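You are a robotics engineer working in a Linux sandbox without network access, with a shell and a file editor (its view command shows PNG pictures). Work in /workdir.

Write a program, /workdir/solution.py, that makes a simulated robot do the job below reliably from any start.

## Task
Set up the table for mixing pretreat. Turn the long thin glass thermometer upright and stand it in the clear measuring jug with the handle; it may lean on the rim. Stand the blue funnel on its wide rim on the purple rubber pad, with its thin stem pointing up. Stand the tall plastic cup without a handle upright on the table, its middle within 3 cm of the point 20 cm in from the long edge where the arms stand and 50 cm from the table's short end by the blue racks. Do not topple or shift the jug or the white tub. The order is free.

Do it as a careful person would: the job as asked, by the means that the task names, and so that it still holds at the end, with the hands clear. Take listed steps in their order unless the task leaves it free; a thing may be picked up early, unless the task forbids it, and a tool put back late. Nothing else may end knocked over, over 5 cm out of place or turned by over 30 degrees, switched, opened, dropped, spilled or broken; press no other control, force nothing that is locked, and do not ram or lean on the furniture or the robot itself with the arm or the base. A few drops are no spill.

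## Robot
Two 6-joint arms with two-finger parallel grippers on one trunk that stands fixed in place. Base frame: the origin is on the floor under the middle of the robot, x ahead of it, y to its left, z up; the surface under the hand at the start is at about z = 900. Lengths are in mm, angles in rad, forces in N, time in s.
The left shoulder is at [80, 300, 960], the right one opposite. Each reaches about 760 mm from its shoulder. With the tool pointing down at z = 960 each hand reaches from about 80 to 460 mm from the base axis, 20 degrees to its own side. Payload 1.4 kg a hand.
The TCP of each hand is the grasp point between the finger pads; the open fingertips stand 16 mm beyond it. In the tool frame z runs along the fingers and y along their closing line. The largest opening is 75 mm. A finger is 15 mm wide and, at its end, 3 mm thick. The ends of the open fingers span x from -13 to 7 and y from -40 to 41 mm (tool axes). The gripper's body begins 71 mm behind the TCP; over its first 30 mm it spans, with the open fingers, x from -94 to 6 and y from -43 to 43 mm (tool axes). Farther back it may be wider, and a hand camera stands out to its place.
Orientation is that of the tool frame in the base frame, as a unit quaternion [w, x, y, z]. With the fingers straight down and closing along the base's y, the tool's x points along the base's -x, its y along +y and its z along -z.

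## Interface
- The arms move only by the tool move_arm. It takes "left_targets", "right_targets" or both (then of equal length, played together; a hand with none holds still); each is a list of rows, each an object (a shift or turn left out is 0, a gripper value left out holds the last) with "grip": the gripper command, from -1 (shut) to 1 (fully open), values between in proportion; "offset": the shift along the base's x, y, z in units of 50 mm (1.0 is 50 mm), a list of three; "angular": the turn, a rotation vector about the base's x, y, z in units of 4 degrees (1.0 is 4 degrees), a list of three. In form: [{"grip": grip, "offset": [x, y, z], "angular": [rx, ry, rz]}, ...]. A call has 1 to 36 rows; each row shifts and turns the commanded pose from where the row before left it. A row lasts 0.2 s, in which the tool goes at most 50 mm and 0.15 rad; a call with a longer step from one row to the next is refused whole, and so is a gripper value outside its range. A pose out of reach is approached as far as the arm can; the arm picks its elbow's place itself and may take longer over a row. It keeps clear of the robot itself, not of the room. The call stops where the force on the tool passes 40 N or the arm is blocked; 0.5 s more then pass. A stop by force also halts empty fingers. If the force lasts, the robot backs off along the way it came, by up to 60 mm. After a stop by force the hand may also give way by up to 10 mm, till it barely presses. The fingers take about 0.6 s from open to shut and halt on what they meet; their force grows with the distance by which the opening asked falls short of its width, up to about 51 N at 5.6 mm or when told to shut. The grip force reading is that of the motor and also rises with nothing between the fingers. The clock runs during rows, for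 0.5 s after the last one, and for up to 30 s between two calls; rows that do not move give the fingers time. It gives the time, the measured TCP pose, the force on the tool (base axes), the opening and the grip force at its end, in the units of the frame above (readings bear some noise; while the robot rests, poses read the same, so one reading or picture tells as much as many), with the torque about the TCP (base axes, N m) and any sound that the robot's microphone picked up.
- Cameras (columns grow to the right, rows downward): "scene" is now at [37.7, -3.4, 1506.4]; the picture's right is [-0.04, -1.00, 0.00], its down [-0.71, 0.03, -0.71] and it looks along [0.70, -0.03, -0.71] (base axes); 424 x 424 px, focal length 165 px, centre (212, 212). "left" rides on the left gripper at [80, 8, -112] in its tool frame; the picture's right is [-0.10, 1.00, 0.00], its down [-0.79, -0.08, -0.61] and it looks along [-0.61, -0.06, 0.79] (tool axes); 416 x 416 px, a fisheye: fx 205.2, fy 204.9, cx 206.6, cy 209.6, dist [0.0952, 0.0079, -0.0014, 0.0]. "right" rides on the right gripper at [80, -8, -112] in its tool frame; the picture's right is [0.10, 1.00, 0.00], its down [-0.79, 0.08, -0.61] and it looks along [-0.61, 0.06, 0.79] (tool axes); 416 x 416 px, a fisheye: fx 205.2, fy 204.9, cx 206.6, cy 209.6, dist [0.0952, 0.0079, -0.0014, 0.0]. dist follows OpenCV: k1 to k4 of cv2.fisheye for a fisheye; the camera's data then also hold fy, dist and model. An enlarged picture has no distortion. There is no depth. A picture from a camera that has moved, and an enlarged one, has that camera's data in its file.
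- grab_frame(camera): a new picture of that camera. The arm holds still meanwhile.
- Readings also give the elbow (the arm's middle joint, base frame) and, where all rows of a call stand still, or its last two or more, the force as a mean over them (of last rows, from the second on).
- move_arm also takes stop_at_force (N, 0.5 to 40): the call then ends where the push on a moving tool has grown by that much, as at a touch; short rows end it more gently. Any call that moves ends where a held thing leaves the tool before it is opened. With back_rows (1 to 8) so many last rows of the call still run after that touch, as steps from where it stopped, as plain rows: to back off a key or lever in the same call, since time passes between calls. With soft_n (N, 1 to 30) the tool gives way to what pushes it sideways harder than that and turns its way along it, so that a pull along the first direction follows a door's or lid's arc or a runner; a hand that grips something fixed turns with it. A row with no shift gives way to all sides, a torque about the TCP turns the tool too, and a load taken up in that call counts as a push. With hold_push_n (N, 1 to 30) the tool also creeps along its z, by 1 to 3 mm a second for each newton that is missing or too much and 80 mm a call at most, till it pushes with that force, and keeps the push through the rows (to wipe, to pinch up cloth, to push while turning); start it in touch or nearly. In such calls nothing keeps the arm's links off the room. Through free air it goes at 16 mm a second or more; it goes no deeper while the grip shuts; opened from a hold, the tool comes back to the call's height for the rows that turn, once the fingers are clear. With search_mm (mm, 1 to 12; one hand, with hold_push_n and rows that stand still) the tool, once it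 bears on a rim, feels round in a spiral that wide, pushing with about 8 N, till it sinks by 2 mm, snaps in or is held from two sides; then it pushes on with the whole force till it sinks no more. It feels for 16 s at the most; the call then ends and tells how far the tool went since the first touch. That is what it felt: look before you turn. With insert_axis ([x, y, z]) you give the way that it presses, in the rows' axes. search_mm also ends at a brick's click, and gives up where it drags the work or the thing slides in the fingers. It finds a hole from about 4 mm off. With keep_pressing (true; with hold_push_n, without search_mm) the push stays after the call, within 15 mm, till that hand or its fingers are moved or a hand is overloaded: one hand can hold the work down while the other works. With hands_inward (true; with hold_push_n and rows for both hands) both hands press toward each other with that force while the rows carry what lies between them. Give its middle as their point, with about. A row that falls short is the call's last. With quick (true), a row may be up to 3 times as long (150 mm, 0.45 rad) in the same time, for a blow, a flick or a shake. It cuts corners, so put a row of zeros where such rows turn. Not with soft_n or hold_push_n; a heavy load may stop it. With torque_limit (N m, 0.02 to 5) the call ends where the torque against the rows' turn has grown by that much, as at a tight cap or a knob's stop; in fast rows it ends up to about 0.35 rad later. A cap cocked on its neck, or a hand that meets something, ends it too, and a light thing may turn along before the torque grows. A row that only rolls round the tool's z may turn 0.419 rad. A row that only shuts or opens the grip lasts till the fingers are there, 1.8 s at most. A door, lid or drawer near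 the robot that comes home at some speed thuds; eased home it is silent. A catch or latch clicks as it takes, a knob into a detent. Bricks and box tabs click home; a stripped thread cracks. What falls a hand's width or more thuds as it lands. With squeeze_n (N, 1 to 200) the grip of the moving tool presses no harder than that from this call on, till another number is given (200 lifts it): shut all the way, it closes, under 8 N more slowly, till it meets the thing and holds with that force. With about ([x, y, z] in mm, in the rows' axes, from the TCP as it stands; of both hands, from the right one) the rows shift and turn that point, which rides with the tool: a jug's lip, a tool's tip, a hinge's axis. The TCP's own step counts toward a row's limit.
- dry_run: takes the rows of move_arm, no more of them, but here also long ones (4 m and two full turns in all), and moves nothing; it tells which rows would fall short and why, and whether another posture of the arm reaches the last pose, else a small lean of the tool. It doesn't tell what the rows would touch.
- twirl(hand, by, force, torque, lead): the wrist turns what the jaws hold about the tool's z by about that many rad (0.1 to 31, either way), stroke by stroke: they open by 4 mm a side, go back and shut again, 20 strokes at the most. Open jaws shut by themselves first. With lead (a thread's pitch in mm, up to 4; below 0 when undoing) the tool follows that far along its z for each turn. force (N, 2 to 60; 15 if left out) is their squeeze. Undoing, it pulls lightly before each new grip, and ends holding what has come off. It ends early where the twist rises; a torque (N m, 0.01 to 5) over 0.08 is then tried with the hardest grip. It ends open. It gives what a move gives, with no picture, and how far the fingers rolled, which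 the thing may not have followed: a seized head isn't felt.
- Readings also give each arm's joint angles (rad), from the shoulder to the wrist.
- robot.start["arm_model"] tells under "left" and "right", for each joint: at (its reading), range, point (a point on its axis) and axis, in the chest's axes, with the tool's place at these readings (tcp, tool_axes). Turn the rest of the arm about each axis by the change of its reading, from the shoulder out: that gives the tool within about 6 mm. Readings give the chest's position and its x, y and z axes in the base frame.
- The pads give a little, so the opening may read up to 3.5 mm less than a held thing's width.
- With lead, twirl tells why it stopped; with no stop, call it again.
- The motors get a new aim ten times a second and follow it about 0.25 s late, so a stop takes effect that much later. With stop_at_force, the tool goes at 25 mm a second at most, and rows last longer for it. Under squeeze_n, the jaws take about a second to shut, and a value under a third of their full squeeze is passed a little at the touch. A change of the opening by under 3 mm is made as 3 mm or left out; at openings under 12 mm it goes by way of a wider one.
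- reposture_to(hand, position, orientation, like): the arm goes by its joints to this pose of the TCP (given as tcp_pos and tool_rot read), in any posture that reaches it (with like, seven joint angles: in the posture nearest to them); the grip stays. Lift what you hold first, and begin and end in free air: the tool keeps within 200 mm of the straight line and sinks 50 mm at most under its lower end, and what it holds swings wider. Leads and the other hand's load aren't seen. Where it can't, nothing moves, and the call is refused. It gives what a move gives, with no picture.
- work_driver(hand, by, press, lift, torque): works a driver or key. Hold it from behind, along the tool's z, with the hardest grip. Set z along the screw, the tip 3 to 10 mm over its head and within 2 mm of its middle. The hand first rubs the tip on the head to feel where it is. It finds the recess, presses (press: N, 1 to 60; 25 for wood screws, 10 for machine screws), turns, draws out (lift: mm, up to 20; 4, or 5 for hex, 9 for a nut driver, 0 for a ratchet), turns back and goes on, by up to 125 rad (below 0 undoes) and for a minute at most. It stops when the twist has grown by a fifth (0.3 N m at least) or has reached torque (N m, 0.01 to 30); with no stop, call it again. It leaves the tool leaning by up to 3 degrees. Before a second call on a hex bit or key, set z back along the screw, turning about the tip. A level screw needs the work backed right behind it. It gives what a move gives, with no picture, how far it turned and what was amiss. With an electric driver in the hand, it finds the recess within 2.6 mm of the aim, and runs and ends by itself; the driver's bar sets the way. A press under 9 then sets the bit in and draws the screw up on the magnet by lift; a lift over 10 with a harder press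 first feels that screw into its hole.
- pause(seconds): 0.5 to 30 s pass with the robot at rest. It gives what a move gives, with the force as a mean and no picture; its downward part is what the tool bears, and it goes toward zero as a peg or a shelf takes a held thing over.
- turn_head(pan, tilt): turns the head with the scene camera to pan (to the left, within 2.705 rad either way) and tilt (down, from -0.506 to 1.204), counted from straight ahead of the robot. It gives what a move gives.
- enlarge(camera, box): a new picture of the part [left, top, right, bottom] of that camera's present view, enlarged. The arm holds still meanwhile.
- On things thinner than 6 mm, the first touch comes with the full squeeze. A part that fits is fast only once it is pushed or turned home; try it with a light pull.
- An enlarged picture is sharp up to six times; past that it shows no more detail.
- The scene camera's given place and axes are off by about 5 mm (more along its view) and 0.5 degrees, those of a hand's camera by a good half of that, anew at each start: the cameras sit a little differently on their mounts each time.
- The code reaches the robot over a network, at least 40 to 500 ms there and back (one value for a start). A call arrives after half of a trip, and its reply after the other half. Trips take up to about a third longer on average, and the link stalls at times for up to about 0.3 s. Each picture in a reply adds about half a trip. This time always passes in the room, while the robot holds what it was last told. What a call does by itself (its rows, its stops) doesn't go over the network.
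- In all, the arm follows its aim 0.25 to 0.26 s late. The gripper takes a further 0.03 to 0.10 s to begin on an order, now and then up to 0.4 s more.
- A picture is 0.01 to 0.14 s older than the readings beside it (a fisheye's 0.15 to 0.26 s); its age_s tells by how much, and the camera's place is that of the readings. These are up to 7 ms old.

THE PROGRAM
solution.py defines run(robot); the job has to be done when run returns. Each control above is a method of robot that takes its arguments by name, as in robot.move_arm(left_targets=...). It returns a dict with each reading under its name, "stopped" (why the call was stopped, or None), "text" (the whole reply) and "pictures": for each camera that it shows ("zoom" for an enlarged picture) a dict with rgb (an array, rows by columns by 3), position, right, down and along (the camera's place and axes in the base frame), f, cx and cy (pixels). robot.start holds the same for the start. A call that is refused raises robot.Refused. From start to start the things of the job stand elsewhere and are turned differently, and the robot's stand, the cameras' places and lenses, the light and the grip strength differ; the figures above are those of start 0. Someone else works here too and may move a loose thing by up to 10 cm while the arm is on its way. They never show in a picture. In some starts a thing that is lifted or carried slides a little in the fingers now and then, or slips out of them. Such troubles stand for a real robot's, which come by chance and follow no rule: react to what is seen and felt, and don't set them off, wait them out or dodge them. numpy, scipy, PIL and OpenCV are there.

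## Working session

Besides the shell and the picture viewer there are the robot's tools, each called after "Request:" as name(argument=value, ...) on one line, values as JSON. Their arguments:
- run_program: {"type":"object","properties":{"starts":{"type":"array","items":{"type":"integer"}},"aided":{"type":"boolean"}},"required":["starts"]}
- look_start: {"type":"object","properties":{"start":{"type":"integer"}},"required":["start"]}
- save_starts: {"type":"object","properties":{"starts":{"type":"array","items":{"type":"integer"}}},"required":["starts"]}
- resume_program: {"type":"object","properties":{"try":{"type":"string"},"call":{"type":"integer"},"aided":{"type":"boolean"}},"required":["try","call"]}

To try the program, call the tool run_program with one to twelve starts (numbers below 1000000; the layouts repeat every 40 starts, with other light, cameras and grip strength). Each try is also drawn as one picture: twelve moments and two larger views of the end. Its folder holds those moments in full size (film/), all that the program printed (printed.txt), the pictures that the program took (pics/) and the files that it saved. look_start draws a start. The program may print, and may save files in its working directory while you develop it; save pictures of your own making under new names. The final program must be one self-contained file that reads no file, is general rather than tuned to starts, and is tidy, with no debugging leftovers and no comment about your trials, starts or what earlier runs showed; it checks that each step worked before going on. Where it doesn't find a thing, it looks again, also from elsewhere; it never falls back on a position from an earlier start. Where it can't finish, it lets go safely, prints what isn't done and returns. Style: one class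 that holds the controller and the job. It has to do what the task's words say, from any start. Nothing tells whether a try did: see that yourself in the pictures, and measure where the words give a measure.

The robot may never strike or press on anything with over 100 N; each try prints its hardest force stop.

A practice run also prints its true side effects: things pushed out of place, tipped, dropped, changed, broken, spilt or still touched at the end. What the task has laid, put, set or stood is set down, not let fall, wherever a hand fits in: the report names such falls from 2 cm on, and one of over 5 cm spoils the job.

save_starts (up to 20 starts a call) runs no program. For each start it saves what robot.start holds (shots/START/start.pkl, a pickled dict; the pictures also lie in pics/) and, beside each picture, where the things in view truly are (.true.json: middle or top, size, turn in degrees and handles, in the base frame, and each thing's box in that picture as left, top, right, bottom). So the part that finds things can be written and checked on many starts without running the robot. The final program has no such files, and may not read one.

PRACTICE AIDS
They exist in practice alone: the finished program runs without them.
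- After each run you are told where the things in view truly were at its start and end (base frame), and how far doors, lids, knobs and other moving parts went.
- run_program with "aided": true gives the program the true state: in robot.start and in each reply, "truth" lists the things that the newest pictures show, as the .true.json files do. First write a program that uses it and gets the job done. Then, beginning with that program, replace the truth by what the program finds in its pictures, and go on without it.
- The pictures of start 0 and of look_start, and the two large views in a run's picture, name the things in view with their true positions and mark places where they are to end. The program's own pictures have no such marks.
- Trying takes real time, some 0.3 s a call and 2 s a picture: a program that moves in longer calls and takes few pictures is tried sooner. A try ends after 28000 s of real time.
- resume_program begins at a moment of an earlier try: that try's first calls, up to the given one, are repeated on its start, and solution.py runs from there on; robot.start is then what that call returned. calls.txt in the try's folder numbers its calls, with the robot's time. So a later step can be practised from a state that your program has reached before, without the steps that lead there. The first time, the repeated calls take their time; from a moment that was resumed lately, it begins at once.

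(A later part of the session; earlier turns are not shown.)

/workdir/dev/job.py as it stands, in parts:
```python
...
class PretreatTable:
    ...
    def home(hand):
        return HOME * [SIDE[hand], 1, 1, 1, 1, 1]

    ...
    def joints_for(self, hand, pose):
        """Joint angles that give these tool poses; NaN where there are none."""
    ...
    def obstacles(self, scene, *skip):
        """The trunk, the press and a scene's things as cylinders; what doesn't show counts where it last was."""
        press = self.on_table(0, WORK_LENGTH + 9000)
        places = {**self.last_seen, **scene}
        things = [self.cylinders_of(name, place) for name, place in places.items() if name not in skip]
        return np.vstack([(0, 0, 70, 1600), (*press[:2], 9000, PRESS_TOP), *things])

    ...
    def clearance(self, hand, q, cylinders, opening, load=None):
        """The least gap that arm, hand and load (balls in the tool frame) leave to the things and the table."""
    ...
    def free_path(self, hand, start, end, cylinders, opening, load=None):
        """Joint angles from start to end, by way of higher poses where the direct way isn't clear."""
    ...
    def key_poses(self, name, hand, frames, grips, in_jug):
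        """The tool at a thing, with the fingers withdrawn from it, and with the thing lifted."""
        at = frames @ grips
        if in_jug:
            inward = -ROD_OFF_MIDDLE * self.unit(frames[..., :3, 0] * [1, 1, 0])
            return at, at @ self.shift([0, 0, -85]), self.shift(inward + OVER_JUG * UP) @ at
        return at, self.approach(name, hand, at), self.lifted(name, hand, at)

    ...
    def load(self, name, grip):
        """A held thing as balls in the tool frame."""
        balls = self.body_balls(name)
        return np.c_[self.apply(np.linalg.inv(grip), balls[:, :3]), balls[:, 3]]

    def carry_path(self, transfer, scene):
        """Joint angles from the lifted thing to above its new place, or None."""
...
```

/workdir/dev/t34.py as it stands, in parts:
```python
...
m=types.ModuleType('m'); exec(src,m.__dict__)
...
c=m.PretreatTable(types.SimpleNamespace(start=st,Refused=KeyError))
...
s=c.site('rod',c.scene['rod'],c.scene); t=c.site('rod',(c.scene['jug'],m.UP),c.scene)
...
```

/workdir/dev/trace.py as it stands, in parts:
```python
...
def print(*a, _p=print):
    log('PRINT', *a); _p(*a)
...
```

```bash
cd /workdir && cat src/f_move.py src/h_job.py
```

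```text
    # ------------------------------------------------------------------ moving

    def read_pose(self, hand):
        w, x, y, z = self.reading[hand + '_tool_rot']
        pose = self.shift(self.reading[hand + '_tcp_pos'])
        pose[:3, :3] = Rotation.from_quat([x, y, z, w]).as_matrix()
        return pose

    def read_joints(self, hand):
        a, mirror = self.reading[hand + '_joint angles'], -SIDE[hand]
        return np.array([mirror * a[0], a[1], a[3], a[4], mirror * (a[5] - np.pi / 2), mirror * a[6]])

    def true_joints(self, hand):
        return self.read_joints(hand) + self.play[hand]

    def true_pose(self, hand):
        return self.tool_pose(hand, self.true_joints(hand))

    @staticmethod
    def steps(poses):
        """The shifts and the turns (rotation vectors) from each pose to the next."""
        turns = Rotation.from_matrix(poses[1:, :3, :3] @ np.swapaxes(poses[:-1, :3, :3], 1, 2))
        return np.diff(poses[:, :3, 3], axis=0), turns.as_rotvec()

    def between(self, a, b, share):
        """The pose that lies this share of the way from a to b."""
        (offset,), (twist,) = self.steps(np.array([a, b]))
        pose = self.shift(a[:3, 3] + share * offset)
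        pose[:3, :3] = Rotation.from_rotvec(share * twist).as_matrix() @ a[:3, :3]
        return pose

    def send(self, hand, rows, **options):
        self.reading = self.robot.move_arm(**{hand + '_targets': rows}, **options)
        if self.reading['stopped'] or 'out of reach' in self.reading['text']:
            self.aim[hand] = self.read_pose(hand)
            raise self.Trouble(f"the {hand} arm stopped: {self.reading['stopped'] or 'out of reach'}")

    def command(self, hand, poses, pace):
        """Leads the commanded pose through these poses, with a soft start and end, at that share of the top speed."""
        poses = np.array([self.aim[hand], *poses])
        offsets, twists = self.steps(poses)
        lengths = np.maximum(np.linalg.norm(offsets, axis=1) / 50, np.linalg.norm(twists, axis=1) / 0.15) + 1e-9
        marks = np.append(0, lengths.cumsum())
        count = int(1.35 * marks[-1] / pace) + 1
        times = np.linspace(0, 1, count + 1)
        progress = times - 0.33 * np.sin(2 * np.pi * times) / (2 * np.pi)
        at = np.interp(marks[-1] * progress, marks, np.arange(len(poses)))
        legs = np.minimum(at.astype(int), len(poses) - 2)
        stops = np.array([self.between(poses[k], poses[k + 1], t - k) for k, t in zip(legs, at)])
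        rows = [{'offset': (offset / 50).tolist(), 'angular': (np.degrees(twist) / 4).tolist()}
                for offset, twist in zip(*self.steps(stops))]
        self.aim[hand] = poses[-1]
        for first in range(0, count, 36):
            self.send(hand, rows[first:first + 36])

    def follow(self, hand, path, pace):
        """Moves along a path of true joint angles, leading the joints by a part of what friction holds them back."""
        if path is None:
            raise self.Trouble(f'no clear way for the {hand} arm')
        lead, aims = np.zeros(6), []
        for before, q in zip(path, path[1:]):
            lead = np.clip(lead + q - before, -0.6 * JOINT_FRICTION, 0.6 * JOINT_FRICTION)
            aims.append(np.clip(q - self.play[hand] + lead, JOINT_LOW - 0.02, JOINT_HIGH + 0.02))
        self.command(hand, self.tool_pose(hand, np.array(aims)), pace)

    def reachable(self, hand, pose):
        return not np.isnan(self.joints_for(hand, pose)[0])

    def attainable(self, hand, pose):
        """The pose or, where it lies just beyond the arm, one close by that the arm gets to."""
        for back in (0, 3, -3, 6, -6, 10, -10, 15, -15):
            if self.reachable(hand, self.drawn_back(hand, pose, 0, back)):
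                return self.drawn_back(hand, pose, 0, back)
        raise self.Trouble(f'a pose is beyond the {hand} arm')

    def slide(self, hand, pose, pace=0.25):
        """Moves the tool straight to a true pose nearby."""
        start, pose = self.true_pose(hand), self.attainable(hand, pose)
        path = self.joints_for(hand, np.array([self.between(start, pose, share) for share in np.linspace(0.1, 1, 10)]))
        self.follow(hand, np.vstack([self.true_joints(hand), path[~np.isnan(path[:, 0])]]), pace)

    def settle(self, hand, pose, tolerance=2.0, tries=4):
        """Moves to a true pose nearby, and nudges each joint that friction leaves short of it."""
        pose = self.attainable(hand, pose)
        self.slide(hand, pose)
        wanted = self.joints_for(hand, pose)
        for _ in range(tries):
            if np.linalg.norm((self.true_pose(hand) - pose)[:3, 3]) < tolerance:
                break
            short = wanted - self.true_joints(hand)
            short -= FLEX * short[2] * np.clip(2.5 - 2.5 * wanted[2], 0, 1)
            aim = np.nan_to_num(self.joints_for(hand, self.aim[hand]) - self.read_joints(hand))
            way = np.sign(short) * (np.abs(short) > 0.0012)
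            lead = np.where(way != 0, short + way * np.maximum(aim * way, 0.6 * JOINT_FRICTION), aim)
            aims = np.clip(self.read_joints(hand) + lead, JOINT_LOW - 0.02, JOINT_HIGH + 0.02)
            self.command(hand, [self.tool_pose(hand, aims)], 0.25)

    def open_to(self, hand, opening):
        self.send(hand, [{'grip': 2 * opening / MAX_OPENING - 1}, {}], squeeze_n=200)

    def shut(self, hand, force):
        self.send(hand, [{'grip': -1}] + [{}] * 6, squeeze_n=force)

    def width(self, hand):
        return self.reading[hand + '_width']

    def fix_aim(self, hand):
        """Commands the pose that the hand is at outright, so that the commanded pose is known again."""
        pose = self.tool_pose(hand, self.read_joints(hand))
        x, y, z, w = Rotation.from_matrix(pose[:3, :3]).as_quat()
        self.reading = self.robot.reposture_to(hand=hand, position=pose[:3, 3].tolist(), orientation=[w, x, y, z])
        self.aim[hand] = pose

    def empty_path(self, hand, end):
        """Joint angles that take the empty hand from where it is to that posture, or None."""
        return self.free_path(hand, self.true_joints(hand), end, self.obstacles(self.scene), self.width(hand))

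    def go_home(self, hand):
        """Takes the empty hand up and out of the way."""
        path = self.empty_path(hand, self.home(hand))
        if path is None:
            q = self.true_joints(hand)
            back = self.joints_for(hand, self.drawn_back(hand, self.true_pose(hand), 50, 50))
            path = self.through([q, q if np.isnan(back[0]) else back, np.append(q[0], HOME[1:]), self.home(hand)], 0.04)
        self.follow(hand, path, 0.9)
        self.fix_aim(hand)

    def wake(self):
        """Folds both arms back from the table and swings them out of the scene camera's view."""
        for hand in SIDE:
            self.open_to(hand, 20)
            pose = self.read_pose(hand)
            if pose[2, 3] < 1000:
                self.command(hand, [self.drawn_back(hand, pose, 10, 45)], 0.6)
            start = self.read_joints(hand)
            shapes = [np.array([start[0], *shape, 0, 0]) for shape in (*FOLDED, HOME[1:4])]
            self.follow(hand, self.through([start, *shapes, self.home(hand)], 0.04), 0.9)
            self.fix_aim(hand)

    # ------------------------------------------------------------------ the job

    def within_reach(self, transfer, end):
        """Whether the arm, with the play that it has, gets to the transfer's poses at that end ('from' or 'to')."""
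        name, hand = transfer['name'], transfer['hand']
        in_jug = end == 'to' and self.stands(name, transfer['place'])
        poses = self.key_poses(name, hand, transfer[end], transfer['grip'], in_jug)
        return all(self.reachable(hand, pose) for pose in poses)

    def revise(self, transfer):
        """Chooses the hand's grip anew, now that the play of its joints is known."""
        name, hand, place = transfer['name'], transfer['hand'], transfer['place']
        source, target = self.site(name, self.scene[name], self.scene), self.site(name, place, self.scene)
        options = [option for option in self.transfers(name, source, target, place) if option['hand'] == hand]
        if not options:
            raise self.Trouble(f'the {hand} hand has no room for a grip')
        transfer.update(options[0])

    def locate(self, name, hand, doubt):
        """Finds a thing with the hand's camera, and by it where the hand truly is; the origin of the thing's frame."""
        sight = self.sight_rod(hand, doubt) if name == 'rod' else self.sight_upright(hand, name, doubt)
        if sight is None:
            raise self.Trouble(f'the {hand} hand does not see the {name} where it was')
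        self.play[hand], self.scene[name] = sight
        return self.scene[name][0] if name == 'rod' else self.scene[name]

    def come_near(self, name, hand, pose, opening):
        """Takes the empty hand to short of a pose, where it sees the thing and clears it even if that was moved."""
        offsets = [(35, 35), (30, 50), (25, 70), (60, 50), (90, 50), (120, 50), (120, 80), (10, 20), (0, 0)]
        if name == 'rod':
            offsets[:0] = (25, -5), (15, 0)
        lookouts = self.joints_for(hand, np.array([self.drawn_back(hand, pose, up, back) for up, back in offsets]))
        self.open_to(hand, opening)
        for margin in (MAY_MOVE, 0):
            widened = self.cylinders_of(name, self.scene[name]) + [0, 0, margin, 0]
            cylinders = np.vstack([self.obstacles(self.scene), widened])
            for q in lookouts[self.clearance(hand, lookouts, cylinders, opening) > 0]:
                path = self.free_path(hand, self.true_joints(hand), q, cylinders, opening)
                if path is not None:
                    return self.follow(hand, path, 0.9)
        raise self.Trouble(f'no clear way for the {hand} arm')

    def line_up(self, transfer):
        """Brings the open hand before the thing, guided by its camera; the pose in which to shut it."""
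        name, hand, looks = transfer['name'], transfer['hand'], 0
        for _ in range(7):
            if looks == 0:
                waiting = self.approach(name, hand, transfer['from'] @ transfer['grip'])
                self.come_near(name, hand, waiting, OPENING[name])
            transfer['from'][:3, 3] = self.locate(name, hand, 0.2 if looks else 0.7)
            looks += 1
            pose = transfer['from'] @ transfer['grip']
            waiting = self.approach(name, hand, pose)
            if not (self.within_reach(transfer, 'from') and self.within_reach(transfer, 'to')):
                self.revise(transfer)
                looks = 0
            elif looks > 1 and np.linalg.norm((self.true_pose(hand) - waiting)[:3, 3]) < 6:
                return pose
            else:
                self.settle(hand, waiting, 3.0, 2)
        raise self.Trouble(f'the {hand} hand cannot line up with the {name}')

    def touch_down(self, hand, pose):
        """Lowers the tool over a pose till the fingertips or their load bear lightly on something; whether they do."""
        for depth in range(0, 43, 6):
            before = self.true_pose(hand)[2, 3]
            self.slide(hand, self.shift(-depth * UP) @ pose, 0.1)
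            height = self.true_pose(hand)[2, 3]
            if height > pose[2, 3] - depth + 5 and before - height < 1.5:
                return True
        return False

    def straddle_rod(self, transfer, pose):
        """Sets the fingertips on the table on both sides of the thermometer, and notes where along it they are."""
        hand = transfer['hand']
        self.settle(hand, self.shift(14 * UP) @ pose, 2.5, 2)
        if not self.touch_down(hand, pose):
            raise self.Trouble("the fingers don't find the table")
        height = self.true_pose(hand)[2, 3]
        slopes = (self.tool_pose(hand, self.true_joints(hand) + 0.001 * PLAY_MODES)[:, 2, 3] - height) / 0.001
        self.play[hand] = self.strayed(hand, slopes * (pose[2, 3] - height) / (slopes @ slopes))
        transfer['from'][:3, 3] = self.locate('rod', hand, 0.3)
        along, across, _ = (np.linalg.inv(transfer['from']) @ self.true_pose(hand) - transfer['grip'])[:3, 3]
        if abs(across) > OPENING['rod'] / 2 - ROD_RADIUS:
            raise self.Trouble('the thermometer is not between the fingers')
        transfer['seen grip'] = self.shift([along, 0, 0]) @ transfer['grip']

    def pick(self, transfer):
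        """Takes the thing and lifts it a little."""
        name, hand = transfer['name'], transfer['hand']
        pose = self.line_up(transfer)
        transfer['near'] = True
        if name == 'rod':
            self.straddle_rod(transfer, pose)
        else:
            self.settle(hand, pose, 1.5)
            transfer['seen grip'] = np.linalg.inv(transfer['from']) @ self.true_pose(hand)
        self.shut(hand, SQUEEZE[name])
        transfer['held'] = True
        self.settle(hand, self.lifted(name, hand, transfer['from'] @ transfer['grip']), 5.0, 2)
        self.check_hold(transfer)

    def check_hold(self, transfer):
        """Makes sure that the thing is in the hand, and notes how it sits there."""
        name, hand = transfer['name'], transfer['hand']
        seen = None if name == 'rod' else self.sight_held(hand, name, transfer['seen grip'])
        if self.width(hand) < 3 and (seen is None or name != 'cup'):
            transfer['held'] = False
            raise self.Trouble(f'the {name} is not in the hand')
        if seen is not None:
            transfer['seen grip'] = seen

    def carry(self, transfer):
        """Takes the lifted thing to above its new place."""
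        name, hand, place = transfer['name'], transfer['hand'], transfer['place']
        if not self.within_reach(transfer, 'to'):
            in_jug = self.stands(name, place)
            frames = self.frames_in_jug(place[0]) if in_jug else self.frames_at(name, place)
            cylinders = self.obstacles(self.scene, name)
            (cost,), (transfer['to'],) = self.rate(name, hand, frames, transfer['grip'][None], cylinders, in_jug)
            if not np.isfinite(cost):
                raise self.Trouble(f'the {hand} hand has no room to set it down')
        path = self.carry_path(transfer, self.scene)
        self.follow(hand, path, 0.6)
        transfer['way back'] = path[::-1]
        self.check_hold(transfer)

    def resting_pose(self, transfer, frame):
        """The tool pose that rests the held thing on its place, as upright as the arm can hold it there."""
        name, hand, grip = transfer['name'], transfer['hand'], transfer['seen grip']
        radius = PROFILE[name][0][0] if name in PROFILE else 0.0
        for share in (1.0, 0.7, 0.4, 0.0):
            pose = self.between(frame @ transfer['grip'], frame @ grip, share)
            thing = pose @ np.linalg.inv(grip)
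            pose = self.shift(frame[:3, 3] + radius * np.hypot(*thing[:2, 2]) * UP - thing[:3, 3]) @ pose
            q = self.joints_for(hand, self.shift(np.outer([-2, 14], UP)) @ pose)
            if self.clearance(hand, q, self.obstacles(self.scene, name), OPENING[name]).min() > 0:
                break
        return pose

    def set_down(self, transfer, frame):
        """Lowers the thing onto the table or the pad, and lets go."""
        hand, pose = transfer['hand'], self.resting_pose(transfer, frame)
        self.settle(hand, self.shift(14 * UP) @ pose, 3.0, 1)
        self.touch_down(hand, pose)
        self.let_go(transfer)

    def release(self, transfer, opening):
        """Eases off, so that the arm doesn't spring down on the thing, and opens the hand."""
        hand = transfer['hand']
        self.command(hand, [self.read_pose(hand)], 0.25)
        transfer['held'] = False
        self.open_to(hand, opening)

    def let_go(self, transfer):
        """Opens the hand and draws it off the thing."""
        name, hand = transfer['name'], transfer['hand']
        self.release(transfer, OPENING[name])
        self.settle(hand, self.approach(name, hand, self.true_pose(hand)), 6.0, 2)
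        transfer['near'] = False

    def stand_in_jug(self, transfer):
        """Lowers the thermometer into the jug under the scene camera's eye, and lets it lean on the rim."""
        hand, frame = transfer['hand'], transfer['to'].copy()
        outward = ROD_OFF_MIDDLE * self.unit(frame[:3, 0] * [1, 1, 0])

        def pose_for(height, share):
            frame[:3, 3] = self.scene['jug'] + (JUG_FLOOR + height) * UP + share * outward
            pose = frame @ transfer['seen grip']
            if not self.reachable(hand, pose):
                pose = self.true_pose(hand)
                pose = self.shift(frame[:3, 3] - (pose @ np.linalg.inv(transfer['seen grip']))[:3, 3]) @ pose
            return pose

        self.sight_again('jug', hand)
        for look in range(5):
            transfer['seen grip'], marks = self.sight_held_rod(hand, transfer['seen grip'], False)
            pose = pose_for(OVER_JUG, 0.0)
            error = (self.true_pose(hand) @ np.linalg.inv(transfer['seen grip']) - frame)[:3]
            if marks and np.hypot(*error[:2, 3]) < 7 + 3 * look and np.linalg.norm(error[:, 0]) < 0.05 + 0.02 * look:
                break
            self.settle(hand, pose, 3.0, 2)
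        else:
            raise self.Trouble('the thermometer does not come over the middle of the jug')
        transfer['way back'] = np.vstack([self.true_joints(hand), transfer['way back']])
        self.settle(hand, pose_for(22, 0.4), 3.0, 1)
        if not self.touch_down(hand, pose_for(4, 0.4)) or self.width(hand) < 3:
            raise self.Trouble("the thermometer does not come down on the jug's floor")
        self.command(hand, [self.read_pose(hand)], 0.25)
        height = (self.true_pose(hand) @ np.linalg.inv(transfer['seen grip']))[2, 3] - TABLE_Z - JUG_FLOOR
        felt_grip = self.shift([height, 0, 0]) @ transfer['seen grip']
        transfer['seen grip'], marks = self.sight_held_rod(hand, felt_grip, True)
        share = 1.0 if marks == 2 else 0.7
        self.slide(hand, self.shift(14 * UP) @ self.true_pose(hand))
        self.settle(hand, pose_for(10, share), 2.0, 2)
        self.settle(hand, pose_for(0, share), 2.0, 2)
        self.release(transfer, 14)
        transfer['near'] = False
        for opening in (24, MAX_OPENING):
            self.open_to(hand, opening)
        ways = [self.true_pose(hand) @ self.shift([0, 0, -back]) for back in (100, 85, 65, 45)]
        self.slide(hand, next((way for way in ways if self.reachable(hand, way)), ways[0]), 0.4)

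    def swing_rod(self, transfer, frame):
        """Takes the held thermometer to a frame, if there is a clear way; whether it did."""
        hand, grip = transfer['hand'], transfer['seen grip']
        path = self.free_path(hand, self.true_joints(hand), self.joints_for(hand, frame @ grip),
                              self.obstacles(self.scene, 'rod'), 10, self.load('rod', grip))
        if path is not None:
            self.follow(hand, path, 0.6)
            transfer['way back'] = np.vstack([path[::-1], *transfer.get('way back', ())])
        return path is not None

    def rake(self, transfer):
        """Draws a thing that the fingers don't reach nearer with the held thermometer."""
        name, hand = transfer['raked'], transfer['hand']
        _, (rake,) = self.rate_rakes(name, hand, transfer['seen grip'][None])
        if rake is None or not self.swing_rod(transfer, rake[0][0]):
            raise self.Trouble(f'it does not get behind the {name}')
        track, _, place = rake
        if self.sight_again(name, hand) > 12:
            raise self.Trouble(f'the {name} has moved')
        transfer['seen grip'], marks = self.sight_held_rod(hand, transfer['seen grip'], False)
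        if not marks:
            raise self.Trouble('it does not show in the hand')
        for frame, pace in zip(track, (0.25, 0.25, 0.12, 0.15, 0.25)):
            self.slide(hand, frame @ transfer['seen grip'], pace)
        self.scene[name] = place

    def lay_aside(self, transfer):
        """Lays the held thermometer back where it was or, if there is no room now, on another free place."""
        hand, cylinders = transfer['hand'], self.obstacles(self.scene, 'rod')
        for place in itertools.chain([self.scene['rod']], self.stopovers('rod', self.scene)):
            (cost,), (frame,) = self.rate('rod', hand, self.frames_at('rod', place), transfer['grip'][None], cylinders)
            fits = np.isfinite(cost) and self.room_for('rod', place, self.scene) > 0
            if fits and self.swing_rod(transfer, self.lifted('rod', hand, frame)):
                transfer['place'] = place
                return self.set_down(transfer, frame)
        raise self.Trouble('there is no free place for it')

    def put_back(self, transfer):
        """Returns a thing that is still in the hand to where it was taken."""
        hand = transfer['hand']
        if 'way back' in transfer:
            self.follow(hand, self.through([self.true_joints(hand), *transfer['way back']], 0.04), 0.6)
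        self.set_down(transfer, transfer['from'])

    def recover(self, transfer):
        """After trouble: sets down what is still held, frees the fingers and takes the hand home."""
        name, hand = transfer['name'], transfer['hand']
        if transfer.get('held') and (name == 'cup' or self.width(hand) > 3):
            self.back_out(self.put_back, transfer)
        if transfer.get('near'):
            self.back_out(self.let_go, transfer)
        self.back_out(self.go_home, hand)

    def back_out(self, step, subject):
        try:
            step(subject)
        except self.mishaps as trouble:
            print(f'While backing out: {trouble}')

    def make(self, transfer):
        """Takes one thing to its new place; after trouble, that grip is trusted less."""
        name, hand = transfer['name'], transfer['hand']
        try:
            self.pick(transfer)
            if 'raked' in transfer:
                self.rake(transfer)
                self.lay_aside(transfer)
            elif self.stands(name, transfer['place']):
                self.carry(transfer)
                self.stand_in_jug(transfer)
            else:
                self.carry(transfer)
                self.set_down(transfer, transfer['to'])
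            self.scene[name] = transfer['place']
            self.go_home(hand)
        except self.mishaps as trouble:
            print(f'Moving the {name}: {trouble}')
            self.mistrust[name, hand][transfer['number']] += 1.5
            self.recover(transfer)

    def draw_nearer(self, sweep):
        """Sweeps a far thing a little nearer, guided by the hand's camera."""
        name, hand, side = sweep['name'], sweep['hand'], sweep['side']
        try:
            self.come_near(name, hand, sweep['poses'][0], 0)
            for look in range(2):
                self.locate(name, hand, 0.2 if look else 0.7)
                sweep = self.best_sweep(name, hand, (side,))
                if sweep is None:
                    self.sweep_limit[name] = self.remoteness(self.scene[name])[0] - 8
                    raise self.Trouble(f'the {hand} hand does not get beside it')
                self.settle(hand, sweep['poses'][look], 3.0, 2)
            for pose, pace in zip(sweep['poses'][2:], (0.1, 0.12, 0.3)):
                self.slide(hand, pose, pace)
            self.go_home(hand)
        except self.mishaps as trouble:
            print(f'Drawing the {name} nearer: {trouble}')
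            self.recover({'name': name, 'hand': hand})

    def choose(self, names):
        """The next transfer for these things; the thermometer stays out of the jug while it may be needed as a rake."""
        far = tuple(name for name in names if name in FAR and self.remoteness(self.scene[name])[0] > FAR[name] + 10)
        if far and 'rod' in names:
            others = tuple(name for name in names if name not in (*far, 'rod'))
            if transfer := self.next_rake(far) or self.next_transfer(others):
                return transfer
        return self.next_transfer(names)

    def work(self):
        """Makes one step after the other, with a new look at the table after each."""
        transfers, sweeps = dict.fromkeys(TASKS, MAX_TRANSFERS), dict.fromkeys(FAR, MAX_SWEEPS)
        gauged = {hand: self.gauge(hand) for hand in SIDE}
        while True:
            self.play = dict(gauged)
            self.survey()
            names = tuple(name for name in TASKS if transfers[name] and name in self.scene and not self.is_done(name))
            if sweep := self.next_sweep([name for name in names if sweeps.get(name)]):
                sweeps[sweep['name']] -= 1
                self.draw_nearer(sweep)
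            elif transfer := self.choose(names):
                transfers[transfer['name']] -= 1
                self.make(transfer)
            else:
                return

    def run(self):
        try:
            self.wake()
            self.face_table()
            self.work()
        except self.mishaps as trouble:
            print(f'Giving up: {trouble}')
        undone = [text for name, text in TASKS.items() if not self.is_done(name)]
        print('Not done: ' + '; '.join(undone) if undone else 'The table is set.')


def run(robot):
    PretreatTable(robot).run()
```

```bash
cd /workdir && cat src/g_look.py; cat dev/t34.py; cat dev/t13.py; cat dev/pl.sh; cat dev/x_carry.py
```

```text
    # ------------------------------------------------------------------ looking

    def enlarged(self, middle, size):
        """A square of the scene camera's picture, enlarged."""
        width = self.lens['hidden'].shape[0]
        size = int(np.clip(size, 72, width))
        left, top = (int(np.clip(m - size / 2, 0, width - size)) for m in middle)
        reply = self.robot.enlarge(camera='scene', box=[left, top, left + size, top + size])
        return self.as_view(reply['pictures']['zoom'])

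    def close_up(self, points):
        """The scene camera's view of these points."""
        pixels = self.project(self.displaced(self.lens, self.head_error), points)
        view = self.enlarged((pixels.min(0) + pixels.max(0)) / 2, np.ptp(pixels, axis=0).max() + 16)
        return self.displaced(view, self.head_error)

    def overview(self, rows):
        """The scene camera's view of the whole work area, put together from that many rows of enlargements."""
        focal, centre = self.lens['focal'][0], self.lens['centre']
        size, span = 0.87 * focal / rows ** 0.8, min(2.4 * focal, 2 * centre[0])
        columns = sorted(np.linspace(-1, 1, int(span / size + 1.15)) * (span - size) / 2, key=abs)
        return self.stitch([self.enlarged(centre + [u, v], size)
                            for v in np.linspace(-1, 1, rows) * (0.87 * focal - size) / 2 for u in columns])

    def hand_view(self, hand):
        """The hand camera's view, placed by the readings, with the gripper marked as hidden."""
        view = self.as_view(self.robot.grab_frame(camera=hand)['pictures'][hand])
        half = self.width(hand) / 2
        tip = [(7, 0, 16), (-6, 0, 16), (7, 3, 16), (7, 0, -8), (7, 6, -8), (-20, 0, -8), (-20, 6, -8)]
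        root = tip[3:] + [(7, 2, -70), (7, 25, -45), (7, 25, -75), (-94, 2, -62), (-94, 25, -62)]
        parts = [(np.array(part) + [0, half, 0]) * [1, side, 1] for part in (tip, root) for side in (1, -1)]
        body = np.array([(x, y, z) for x, z in ((8, -58), (-20, -160), (40, -160)) for y in np.linspace(-62, 62, 5)])
        return self.masked(view, *(self.apply(self.read_pose(hand), part) for part in (*parts, body)))

    def strayed(self, hand, modes):
        """The play of the joints, changed by so much in each of its modes."""
        return self.play[hand] + modes @ PLAY_MODES

    def as_read(self, hand, modes):
        """What takes true points to where the readings would put them, if the play is changed that way."""
        q = self.read_joints(hand)
        return self.tool_pose(hand, q) @ np.linalg.inv(self.tool_pose(hand, q + self.strayed(hand, modes)))

    def moved(self, pose, points, tangents):
        return self.apply(pose, points), tangents @ np.swapaxes(pose[..., :3, :3], -1, -2)

    def best_fit(self, view, outlines, guesses, model, spread, prior, width=4.0):
        """Fits a model from the few guesses whose outlines the picture supports best, seeking edges that far."""
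        def oddness(x):
            return 0.004 * np.sum(((x - prior) / spread) ** 2, -1)

        merits, fits = self.support(view, *outlines, 0.9 + width / 4.5) - oddness(guesses), []
        for _ in range(int(width) - 1):
            start = guesses[merits.argmax()]
            merits[np.abs((guesses - start) / spread).max(1) < 0.6] = -1
            fits.append(self.fit_edges(model, start, spread, [*np.arange(width, 1.5, -1), 1.5, 1.2, 1.2], prior))
        return max(fits, key=lambda fit: fit[1][0] + 0.1 * sum(fit[1][1:]) - oddness(fit[0]))

    @staticmethod
    def strewn(prior, spread, count):
        """Parameter sets that are strewn round the prior."""
        return prior + spread * np.random.default_rng(0).normal(size=(count, len(prior)))

    def sight_upright(self, hand, name, doubt):
        """From the hand camera's view of the cup or funnel: the play of the joints and its foot, or None."""
        view, foot = self.hand_view(hand), self.scene[name]
        edges = [(points[::2], tangents[::2]) for points, tangents in self.table_edges(self.corner, self.inward)[1:]]

        def outline(x):
            eye = self.apply(np.linalg.inv(self.as_read(hand, x[:6])), view['eye'][None])[0]
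            return self.outline(name, foot, eye - np.append(x[6:], 0), 3)

        def parts(x, held):
            back = self.as_read(hand, x[..., :6])
            thing = self.moved(back @ self.shift(x[..., 6:] @ np.eye(2, 3)), *outline(held))
            return [thing] + [self.moved(back, *edge) for edge in edges]

        prior, spread = np.zeros(8), np.append([doubt] * 6, [5 * doubt + 1.5] * 2)
        guesses = self.strewn(prior, spread, int(5000 * doubt))
        outlines = [np.concatenate(column, 1) for column in zip(*parts(guesses, prior))]
        x, merits = self.best_fit(view, outlines, guesses, lambda x, held: [(view, *part) for part in parts(x, held)],
                                  spread, prior, 3 + 5 * doubt)
        return (self.strayed(hand, x[:6]), foot + np.append(x[6:], 0)) if merits[0] > SIGHT_MERIT[name] else None

    def sight_rod(self, hand, doubt):
        """From the hand camera's view of the thermometer: the play of the joints and its place, or None."""
        view, (end, way) = self.hand_view(hand), self.scene['rod']
        axis, tangents = (np.vstack([part, part]) for part in self.segment(end + 25 * way, end + 270 * way, 5))
        across = np.outer(np.repeat([1, -1], len(axis) // 2), self.unit(np.cross(way, view['eye'] - end)))

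        def placed(x):
            return self.as_read(hand, x[..., :6]) @ self.shift(x[..., 6:8] @ np.eye(2, 3))

        def marks(x):
            return self.apply(placed(x), end + np.outer([BULB_AT, COLLAR_AT], way))

        def shaft(u):
            x = by_marks + u @ leeway
            return self.moved(placed(x), axis + (SHAFT_RADIUS + x[..., 8, None, None]) * across, tangents)

        by_marks, leeway, seen = self.fit_marks(view, marks, np.append([doubt] * 6, [4, 4, 0.7]), 30)
        prior, spread = np.zeros(9), np.ones(9)
        guesses = self.strewn(prior, spread, 4000)
        u, (merit,) = self.best_fit(view, shaft(guesses), guesses, lambda u, _: [(view, *shaft(u))], spread, prior)
        shaft_shows = merit > SIGHT_MERIT['rod']
        x = by_marks + u @ leeway * shaft_shows
        return (self.strayed(hand, x[:6]), (end + np.append(x[6:8], 0), way)) if seen or shaft_shows else None

    def sight_held(self, hand, name, grip):
        """The grip in which the hand camera sees the cup or funnel, or None if it doesn't see it in the hand."""
        view, tool = self.hand_view(hand), self.read_pose(hand)

        def frame(x):
            swing = self.shift(x[..., :3]) @ self.turn(1, x[..., 3]) @ self.turn(0, x[..., 4])
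            return tool @ np.linalg.inv(grip) @ self.shift(grip[:3, 3]) @ swing @ self.shift(-grip[:3, 3])

        def outline(x):
            return self.outline(name, np.zeros(3), self.apply(np.linalg.inv(frame(x)), view['eye'][None])[0], 3)

        def model(x, held):
            return [(view, *self.moved(frame(x), *outline(held)))]

        fits = []
        for swing in (0.03, 0.3):
            guesses = np.array(list(itertools.product((-8, -4, 0, 4, 8), (-3, 0, 3), np.arange(-24, 7, 3),
                                                      swing * np.linspace(-2.5, 2.5, 11), (-0.06, 0, 0.06))), float)
            fits.append(self.best_fit(view, self.moved(frame(guesses), *outline(np.zeros(5))), guesses, model,
                                      np.array([5, 3, 8, swing, 0.05]), np.zeros(5)))
            if fits[0][1][0] > 0.7:
                break
        x, merits = fits[-1] if fits[-1][1][0] > fits[0][1][0] + 0.15 else fits[0]
        seen = np.linalg.inv(frame(x)) @ tool
        tip = self.apply(seen, np.array([[6.5, 0, 16.0]]))[0]
        return seen if merits[0] > SIGHT_MERIT[name] and tip[2] < PROFILE[name][-1][1] + 4 else None

    def without_arm(self, view, hand):
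        """The scene camera's view with a hand and its forearm marked as hidden."""
        corners = np.array(list(itertools.product((-0.85, 0.85), repeat=3)))
        elbow, forearm, _, tool = self.links(hand, self.true_joints(hand))
        centres = self.apply(tool, HAND_BALLS[:, :3])
        balls = [centre + radius * corners for centre, radius in zip(centres, HAND_BALLS[:, 3])]
        return self.masked(view, np.vstack([link[:3, 3] + ARM_RADIUS * corners for link in (elbow, forearm)]), *balls)

    def sight_again(self, name, hand):
        """Makes sure with the scene camera where the jug, the cup or the funnel stands; how far from where it was."""
        before = self.scene[name]
        ring = before + 150 * self.heading(np.arange(8) * np.pi / 4)
        view = self.without_arm(self.close_up(np.vstack([ring, ring + 145 * UP])), hand)
        foot, merit = self.fit_upright(view, name, before)
        if name == 'funnel' and merit < 0.5:
            foot = self.find_funnel(view, self.scene.get('pad'))
        elif name != 'funnel' and self.rank_places(view, name, foot[None])[0] < 0.45:
            foot = self.find_vessel(view, name, [], before)
        if foot is None:
            raise self.Trouble(f'the {name} is not where it was')
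        self.scene[name] = foot
        return np.linalg.norm(foot - before)

    def sight_held_rod(self, hand, grip, in_jug):
        """The grip in which the scene camera sees the held thermometer, and how many of its two marks show."""
        tool = self.true_pose(hand)

        def frame(x):
            swing = self.shift(x[:3]) @ self.turn(1, x[3]) @ self.turn(2, x[4])
            return tool @ np.linalg.inv(grip) @ self.shift([grip[0, 3], 0, 0]) @ swing @ self.shift([-grip[0, 3], 0, 0])

        def marks(x):
            return self.apply(frame(x), np.outer([BULB_AT, COLLAR_AT], [1, 0, 0]))

        margins = 45 * np.vstack([np.eye(3), -np.eye(3)])
        view = self.close_up(np.vstack([marks(np.zeros(5)) + margin for margin in margins]))
        if in_jug:
            x, _, seen = self.fit_marks(view, marks, np.array([1.5, 7, 7, 0.02, 0.02]), 22, 'pale red')
        else:
            x, _, seen = self.fit_marks(view, marks, np.array([7, 5, 5, 0.1, 0.1]), 55)
        return np.linalg.inv(frame(x)) @ tool, len(seen)

    def face_table(self):
        """Aims the head at the table and finds its edges."""
        for tilt, rows in ((0.81, 1), (0.81, 2), (0.73, 2), (0.89, 2)):
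            self.reading = self.robot.turn_head(pan=0.0, tilt=tilt)
            self.lens = self.as_view(self.robot.grab_frame(camera='scene')['pictures']['scene'])
            if self.find_table(self.overview(rows)):
                return
        raise self.Trouble('the table does not show')

    def view_from(self, hand, bearing):
        """The hand camera's view from high over the near edge, or None if there is no room for the hand there.

        The table's edges in that view tell the play of the joints.
        """
        lookout = np.array([bearing, *LOOKOUT, 0, 0])
        path = self.empty_path(hand, lookout)
        if path is None or self.clearance(hand, lookout, self.obstacles(self.scene), self.width(hand)) < 15:
            return None
        self.follow(hand, path, 0.9)
        view, edges = self.hand_view(hand), self.table_edges(self.corner, self.inward)

        def parts(x):
            return [self.moved(self.as_read(hand, x), *edge) for edge in edges]

        prior, spread = np.zeros(6), np.ones(6)
        guesses = self.strewn(prior, spread, 6000)
        outlines = [np.concatenate(column, 1) for column in zip(*parts(guesses))]
        x, merits = self.best_fit(view, outlines, guesses, lambda x, _: [(view, *part) for part in parts(x)],
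                                  spread, prior, 6)
        if min(merits[0], merits[2]) > 0.4:
            self.play[hand] = self.strayed(hand, x)
        (eye,), axes = self.moved(np.linalg.inv(self.as_read(hand, prior)), view['eye'][None], view['axes'])
        return dict(view, eye=eye, axes=axes)

    def gauge(self, hand):
        """The play of an arm's joints."""
        self.view_from(hand, -0.15 * SIDE[hand])
        self.go_home(hand)
        return self.play[hand]

    def take_stock(self, view):
        """Adds to the scene what it lacks and the view shows."""
        for name in THINGS:
            feet = {other: foot for other, foot in self.scene.items() if other in PROFILE}
            if name in self.scene:
                continue
            if name == 'pad':
                place = self.find_pad(view)
            elif name == 'rod':
                place = self.find_lying_rod(view)
            elif name == 'funnel':
                place = self.find_funnel(view, self.scene.get('pad'))
            else:
                place = self.find_vessel(self.without(view, feet), name, feet.values())
            if place is not None:
                self.scene[name] = place

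    def look_in_jug(self, view=None):
        """Adds the thermometer to a scene that lacks it, if it stands in the jug."""
        if 'jug' in self.scene and 'rod' not in self.scene:
            ring = self.scene['jug'] + 120 * self.heading(np.arange(8) * np.pi / 4)
            view = view or self.close_up(np.vstack([ring, ring + ROD_LENGTH * UP]))
            place = self.find_standing_rod(view, self.scene['jug'])
            if place is not None:
                self.scene['rod'] = self.scene['jug'], place[1]

    def look_over(self, rows):
        """Adds to the scene what the scene camera shows; pad, jug and tub may stay hidden once they were seen."""
        if len(self.scene) < len(THINGS):
            self.take_stock(self.displaced(self.overview(rows), self.head_error))
            for name in self.last_seen.keys() - TASKS.keys():
                self.scene.setdefault(name, self.last_seen[name])
            self.look_in_jug()

    def survey(self):
        """Looks at the whole table; for what doesn't show, more closely, then with the hands' cameras, then again."""
        self.last_seen.update(self.scene)
        self.scene = {}
        self.look_over(1)
        self.look_over(2)
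        for hand in SIDE:
            if len(self.scene) < len(THINGS):
                for bearing in (0.1, -0.4, -0.9):
                    if view := self.view_from(hand, SIDE[hand] * bearing):
                        self.take_stock(view)
                        self.look_in_jug(view)
                self.go_home(hand)
        self.look_over(2)

    def is_done(self, name):
        place = self.scene.get(name)
        if place is None:
            return False
        if name == 'cup':
            return np.linalg.norm(place - self.on_table(SPOT_IN, SPOT_ALONG)) < 21
        if name == 'funnel':
            return 'pad' in self.scene and self.pad_gap(self.scene['pad'], place) < -24
        return self.stands(name, place)

import sys,numpy as np,types,os,pickle,time
src=''.join(open('src/'+f).read()+'\n' for f in sorted(os.listdir('src')) if f.endswith('.py'))
m=types.ModuleType('m'); exec(src,m.__dict__)
np.set_printoptions(precision=2,suppress=True,linewidth=200)
st=pickle.load(open('shots/0/start.pkl','rb'))
c=m.PretreatTable(types.SimpleNamespace(start=st,Refused=KeyError))
c.corner=np.array([300,400,900.]); c.inward=np.array([1.,0,0])
way=c.heading(np.radians(153.))
c.scene={'rod':(np.array([452,-154,905.])-150*way,way),'jug':np.array([488.6,-315.3,900]),'cup':np.array([503,-98,900.]),'funnel':np.array([371,271,912.]),'pad':(np.array([366,274,912.]),c.heading(np.radians(174.))),'tub':np.array([854,178,900.])}
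s=c.site('rod',c.scene['rod'],c.scene); t=c.site('rod',(c.scene['jug'],m.UP),c.scene)
for h in m.SIDE: print(h,np.isfinite(s[h][0]).sum(),np.isfinite(t[h][0]).sum(),np.isfinite(s[h][0]+t[h][0]).sum(),s[h][0].min())
for tr in c.transfers('rod',s,t,(c.scene['jug'],m.UP)): print(tr['cost'],tr['grip'][:3,3],c.toll(tr,c.scene))
t0=time.time(); r=c.choose(('rod',)); print(r and (r['name'],r['hand'],r['cost'],r['place']),time.time()-t0)
import sys,glob,pickle,time,json,collections,numpy as np
np.set_printoptions(precision=1,suppress=True,linewidth=200)
exec(''.join(open('src/'+f).read() for f in ('a_head.py','b_optics.py','c_find.py','d_kin.py','e_plan.py')))
def make(s):
    T={}
    for c in ('scene','left','right'):
        for t in json.load(open(f'shots/{s}/pics/000_{c}.true.json'))['things']: T.setdefault(t['name'],t)
    J=PretreatTable.__new__(PretreatTable); J.play={h:np.zeros(6) for h in SIDE}; J.inward=np.array([1.,0,0]); J.last_seen={}; J.sweep_limit=dict.fromkeys(FAR,FINGER_REACH)
    far=T.get('white table far end'); J.corner=(np.array(far.get('top',far.get('centre')))+[-380,520,0]) if far else np.array([300,500,900.])
    way=lambda n:J.heading(np.radians(T[n]['yaw']))
    def c(n,back=0,z=900): p=np.array(T[n]['centre'])-back*way(n); p[2]=z; return p
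    J.scene={'cup':c('plastic cup'),'funnel':c('funnel',10),'jug':c('measuring jug',15),'tub':c('white ink tub'),'pad':(c('rubber pad',0,912),way('rubber pad')),'rod':(c('lab thermometer',150,905),way('lab thermometer'))}
    J.grips={};J.grip_costs={}
    for n in ('cup','funnel','rod'):
        J.grips[n],J.grip_costs[n]=map(np.array,zip(*getattr(J,n+'_grips')()))
    J.mistrust={(n,h):np.zeros(len(J.grips[n])) for n in J.grips for h in SIDE}
    return J
def sim(s):
    J=make(s); names=('cup','funnel','rod'); t0=time.time(); o=[]
    for k in range(7):
        if not names: break
        while w:=J.next_sweep([n for n in names if n in FAR]):
            n,h=w['name'],w['hand']; P=w['poses']; v=(P[3]-P[2])[:2,3]; u=J.unit(P[0][:2,2]); lat=np.array([-u[1],u[0]])*w['side']; L=v@lat
            J.scene[n]=J.scene[n]+np.append(L*lat-0.33*L*u,0); o.append('%s%+d %.0f'%(n[0].upper(),w['side'],np.hypot(*(J.scene[n]-J.mount(h))[:2])))
        m=J.next_transfer(names)
        if m is None: o.append('STUCK '+','.join(names)); break
        n,h=m['name'],m['hand']; G=m['grip']; dest=J.destination(n,J.scene); final=dest is not None and np.allclose(np.hstack(dest),np.hstack(m['place'])); jug=final and n=='rod'
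        A=J.key_poses(n,h,m['from'],G,False); B=J.key_poses(n,h,m['to'],G,jug); home=HOME*[SIDE[h],1,1,1,1,1]
        b=J.body_balls(n); load=np.c_[J.apply(np.linalg.inv(G),b[:,:3]),b[:,3]]; cyl=J.obstacles(J.scene,n)
        p1=J.free_path(h,home,J.joints_for(h,A[1]),J.obstacles(J.scene),OPENING[n])
        p2=J.free_path(h,J.joints_for(h,A[2]),J.joints_for(h,B[2]),cyl,10,load) if jug else J.level_path(h,A[2],B[2],cyl,load)
        J.scene[n]=m['place']; p3=J.free_path(h,J.joints_for(h,B[1]),home,J.obstacles(J.scene),OPENING[n])
        lift='X' if p2 is None else int(J.tool_pose(h,p2)[:,2,3].max()-A[0][2,3])
        o.append('%s%s:%s t%d c%.0f up%s%s'%(n[0],'' if final else '*',h[0],np.degrees(np.arcsin(-G[2,2])),m['cost'],lift,'' if p1 is not None and p3 is not None else ' NOPATH%d%d'%(p1 is None,p3 is None)))
        if final: names=tuple(x for x in names if x!=n)
    print(s,' | '.join(o),'%.0fs'%(time.time()-t0),flush=True)
if __name__=='__main__':
    for s in (map(int,sys.argv[1:]) if len(sys.argv)>1 else range(40)): sim(s)
export OMP_NUM_THREADS=1 OPENBLAS_NUM_THREADS=1; (python3 dev/t13.py $(seq 0 2 39) > /tmp/a.txt 2>&1 &  python3 dev/t13.py $(seq 1 2 39) > /tmp/b.txt 2>&1; wait); cat /tmp/a.txt /tmp/b.txt | sort -n
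_old_follow = Traced.follow
def _carry(s, t):
    if t['name'] == 'rod':
        p = s.carry_path(t, s.scene)
        if p is not None:
            F = s.tool_pose(t['hand'], p) @ np.linalg.inv(t['grip'])
            for f in F[::max(1, len(F) // 10)]: log('   path bulb', f[:3, 3], 'mid', f[:3, 3] + 150 * f[:3, 0], 'top', f[:3, 3] + 300 * f[:3, 0], 'edge', s.edge_gap(f[:3, 3] + 150 * f[:3, 0]).round())
    try: PretreatTable.carry(s, t)
    except s.Trouble:
        f = s.true_pose(t['hand']) @ np.linalg.inv(t['grip']); s.L('LOST at bulb', f[:3, 3], 'mid', f[:3, 3] + 150 * f[:3, 0], 'top', f[:3, 3] + 300 * f[:3, 0], 'corner', s.corner, 'w', s.width(t['hand'])); raise
Traced.carry = _carry
```

```bash
cd /workdir && cp -r src src_bak_036 && cat >> dev/t34.py <<'EOF'
h='right'; costs=s[h][0]+t[h][0]+c.grip_costs['rod']
for k in np.argsort(costs)[:10]:
    if not np.isfinite(costs[k]): break
    G=c.grips['rod'][k]; tr={'name':'rod','hand':h,'grip':G,'from':s[h][1][k],'to':t[h][1][k],'place':(c.scene['jug'],m.UP)}
    w=c.joints_for(h,c.key_poses('rod',h,tr['from'],G,False)[1]); w2=c.joints_for(h,c.key_poses('rod',h,tr['to'],G,True)[1])
    a=c.free_path(h,c.home(h),w,c.obstacles(c.scene),36); b=c.free_path(h,c.home(h),w2,c.obstacles({**c.scene,'rod':tr['place']}),36); p=c.carry_path(tr,c.scene)
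    q0=c.joints_for(h,c.key_poses('rod',h,tr['from'],G,False)[2]); q1=c.joints_for(h,c.key_poses('rod',h,tr['to'],G,True)[2])
    print(k,round(costs[k],1),G[:3,3],G[:3,2],a is None,b is None,p is None, c.clearance(h,np.array([q0,q1]),c.obstacles(c.scene,'rod'),10,c.load('rod',G)),q0,q1)
EOF
python3 dev/t34.py; grep -n "def edge_gap" -A8 src/*.py; grep -n "def on_table" -A6 src/*.py
```

```text
left 17 0 0 0.03215954962424101
right 30 24 8 0.12610743690596662
1.6351494327455995 [257.9    0.    12.55] inf
None 1.7201423645019531
146 1.6 [257.9    0.    12.55] [-0.22  0.   -0.97] False False True [-1.04 40.98] [ 0.81  0.14  1.86  1.07  0.22 -1.87] [-0.07 -0.07  0.99  0.78 -0.07 -0.01]
148 3.0 [257.9   -1.75  12.43] [-0.22  0.14 -0.96] False False True [-1.06 40.98] [ 0.83  0.27  1.72  1.23  0.26 -1.85] [-0.06  0.01  0.85  0.88 -0.19 -0.11]
116 3.0 [232.9    0.    12.55] [-0.22  0.   -0.97] False False True [-0.63 40.98] [ 0.74  0.17  1.83  1.06  0.21 -1.94] [-0.07 -0.16  1.21  0.65 -0.06 -0.01]
144 3.3 [257.9    1.75  12.43] [-0.22 -0.14 -0.96] False False True [-1.03 40.98] [ 0.79  0.03  2.    0.91  0.17 -1.89] [-0.05  0.01  0.86  0.87 -0.16 -0.1 ]
140 4.0 [255.    0.   11.5] [ 0.  0. -1.] False False True [-0.99 40.98] [ 0.69  0.21  1.73  1.2  -0.   -1.98] [-0.07 -0.28  1.46  0.3  -0.07  0.01]
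114 4.3 [232.9    1.75  12.43] [-0.22 -0.14 -0.96] False False True [-0.61 40.98] [ 0.71  0.06  1.97  0.9   0.16 -1.96] [-0.02  0.06  0.86  0.89 -0.12 -0.13]
138 4.9 [255.     1.6   11.39] [ 0.   -0.14 -0.99] False False True [-0.98 40.98] [ 0.66  0.09  1.88  1.05 -0.06 -2.01] [-0.04 -0.23  1.38  0.36  0.1   0.07]
86 6.5 [207.9    0.    12.55] [-0.22  0.   -0.97] False False False [-0.21 40.98] [ 0.67  0.2   1.79  1.05  0.21 -2.01] [-0.06 -0.22  1.38  0.54 -0.06 -0.01]
src/c_find.py:7:    def edge_gap(self, points):
src/c_find.py-8-        """How far inside the free part of the table the points lie."""
src/c_find.py-9-        x, y = (points - self.corner) @ self.inward, (points - self.corner) @ np.cross(self.inward, UP)
src/c_find.py-10-        return np.minimum(np.minimum(x, TABLE_DEPTH - x), np.minimum(y, WORK_LENGTH - y))
src/c_find.py-11-
src/c_find.py-12-    def table_edges(self, corner, inward):
src/c_find.py-13-        along = np.cross(inward, UP)
src/c_find.py-14-        far = corner + TABLE_DEPTH * inward
src/c_find.py-15-        return [self.segment(corner, corner + WORK_LENGTH * along, 12), self.segment(corner, far, 12),
src/c_find.py:3:    def on_table(self, x, y):
src/c_find.py-4-        """The point x in from the near edge and y along from the short end."""
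src/c_find.py-5-        return self.corner + np.multiply.outer(x, self.inward) + np.multiply.outer(y, np.cross(self.inward, UP))
src/c_find.py-6-
src/c_find.py-7-    def edge_gap(self, points):
src/c_find.py-8-        """How far inside the free part of the table the points lie."""
src/c_find.py-9-        x, y = (points - self.corner) @ self.inward, (points - self.corner) @ np.cross(self.inward, UP)
```

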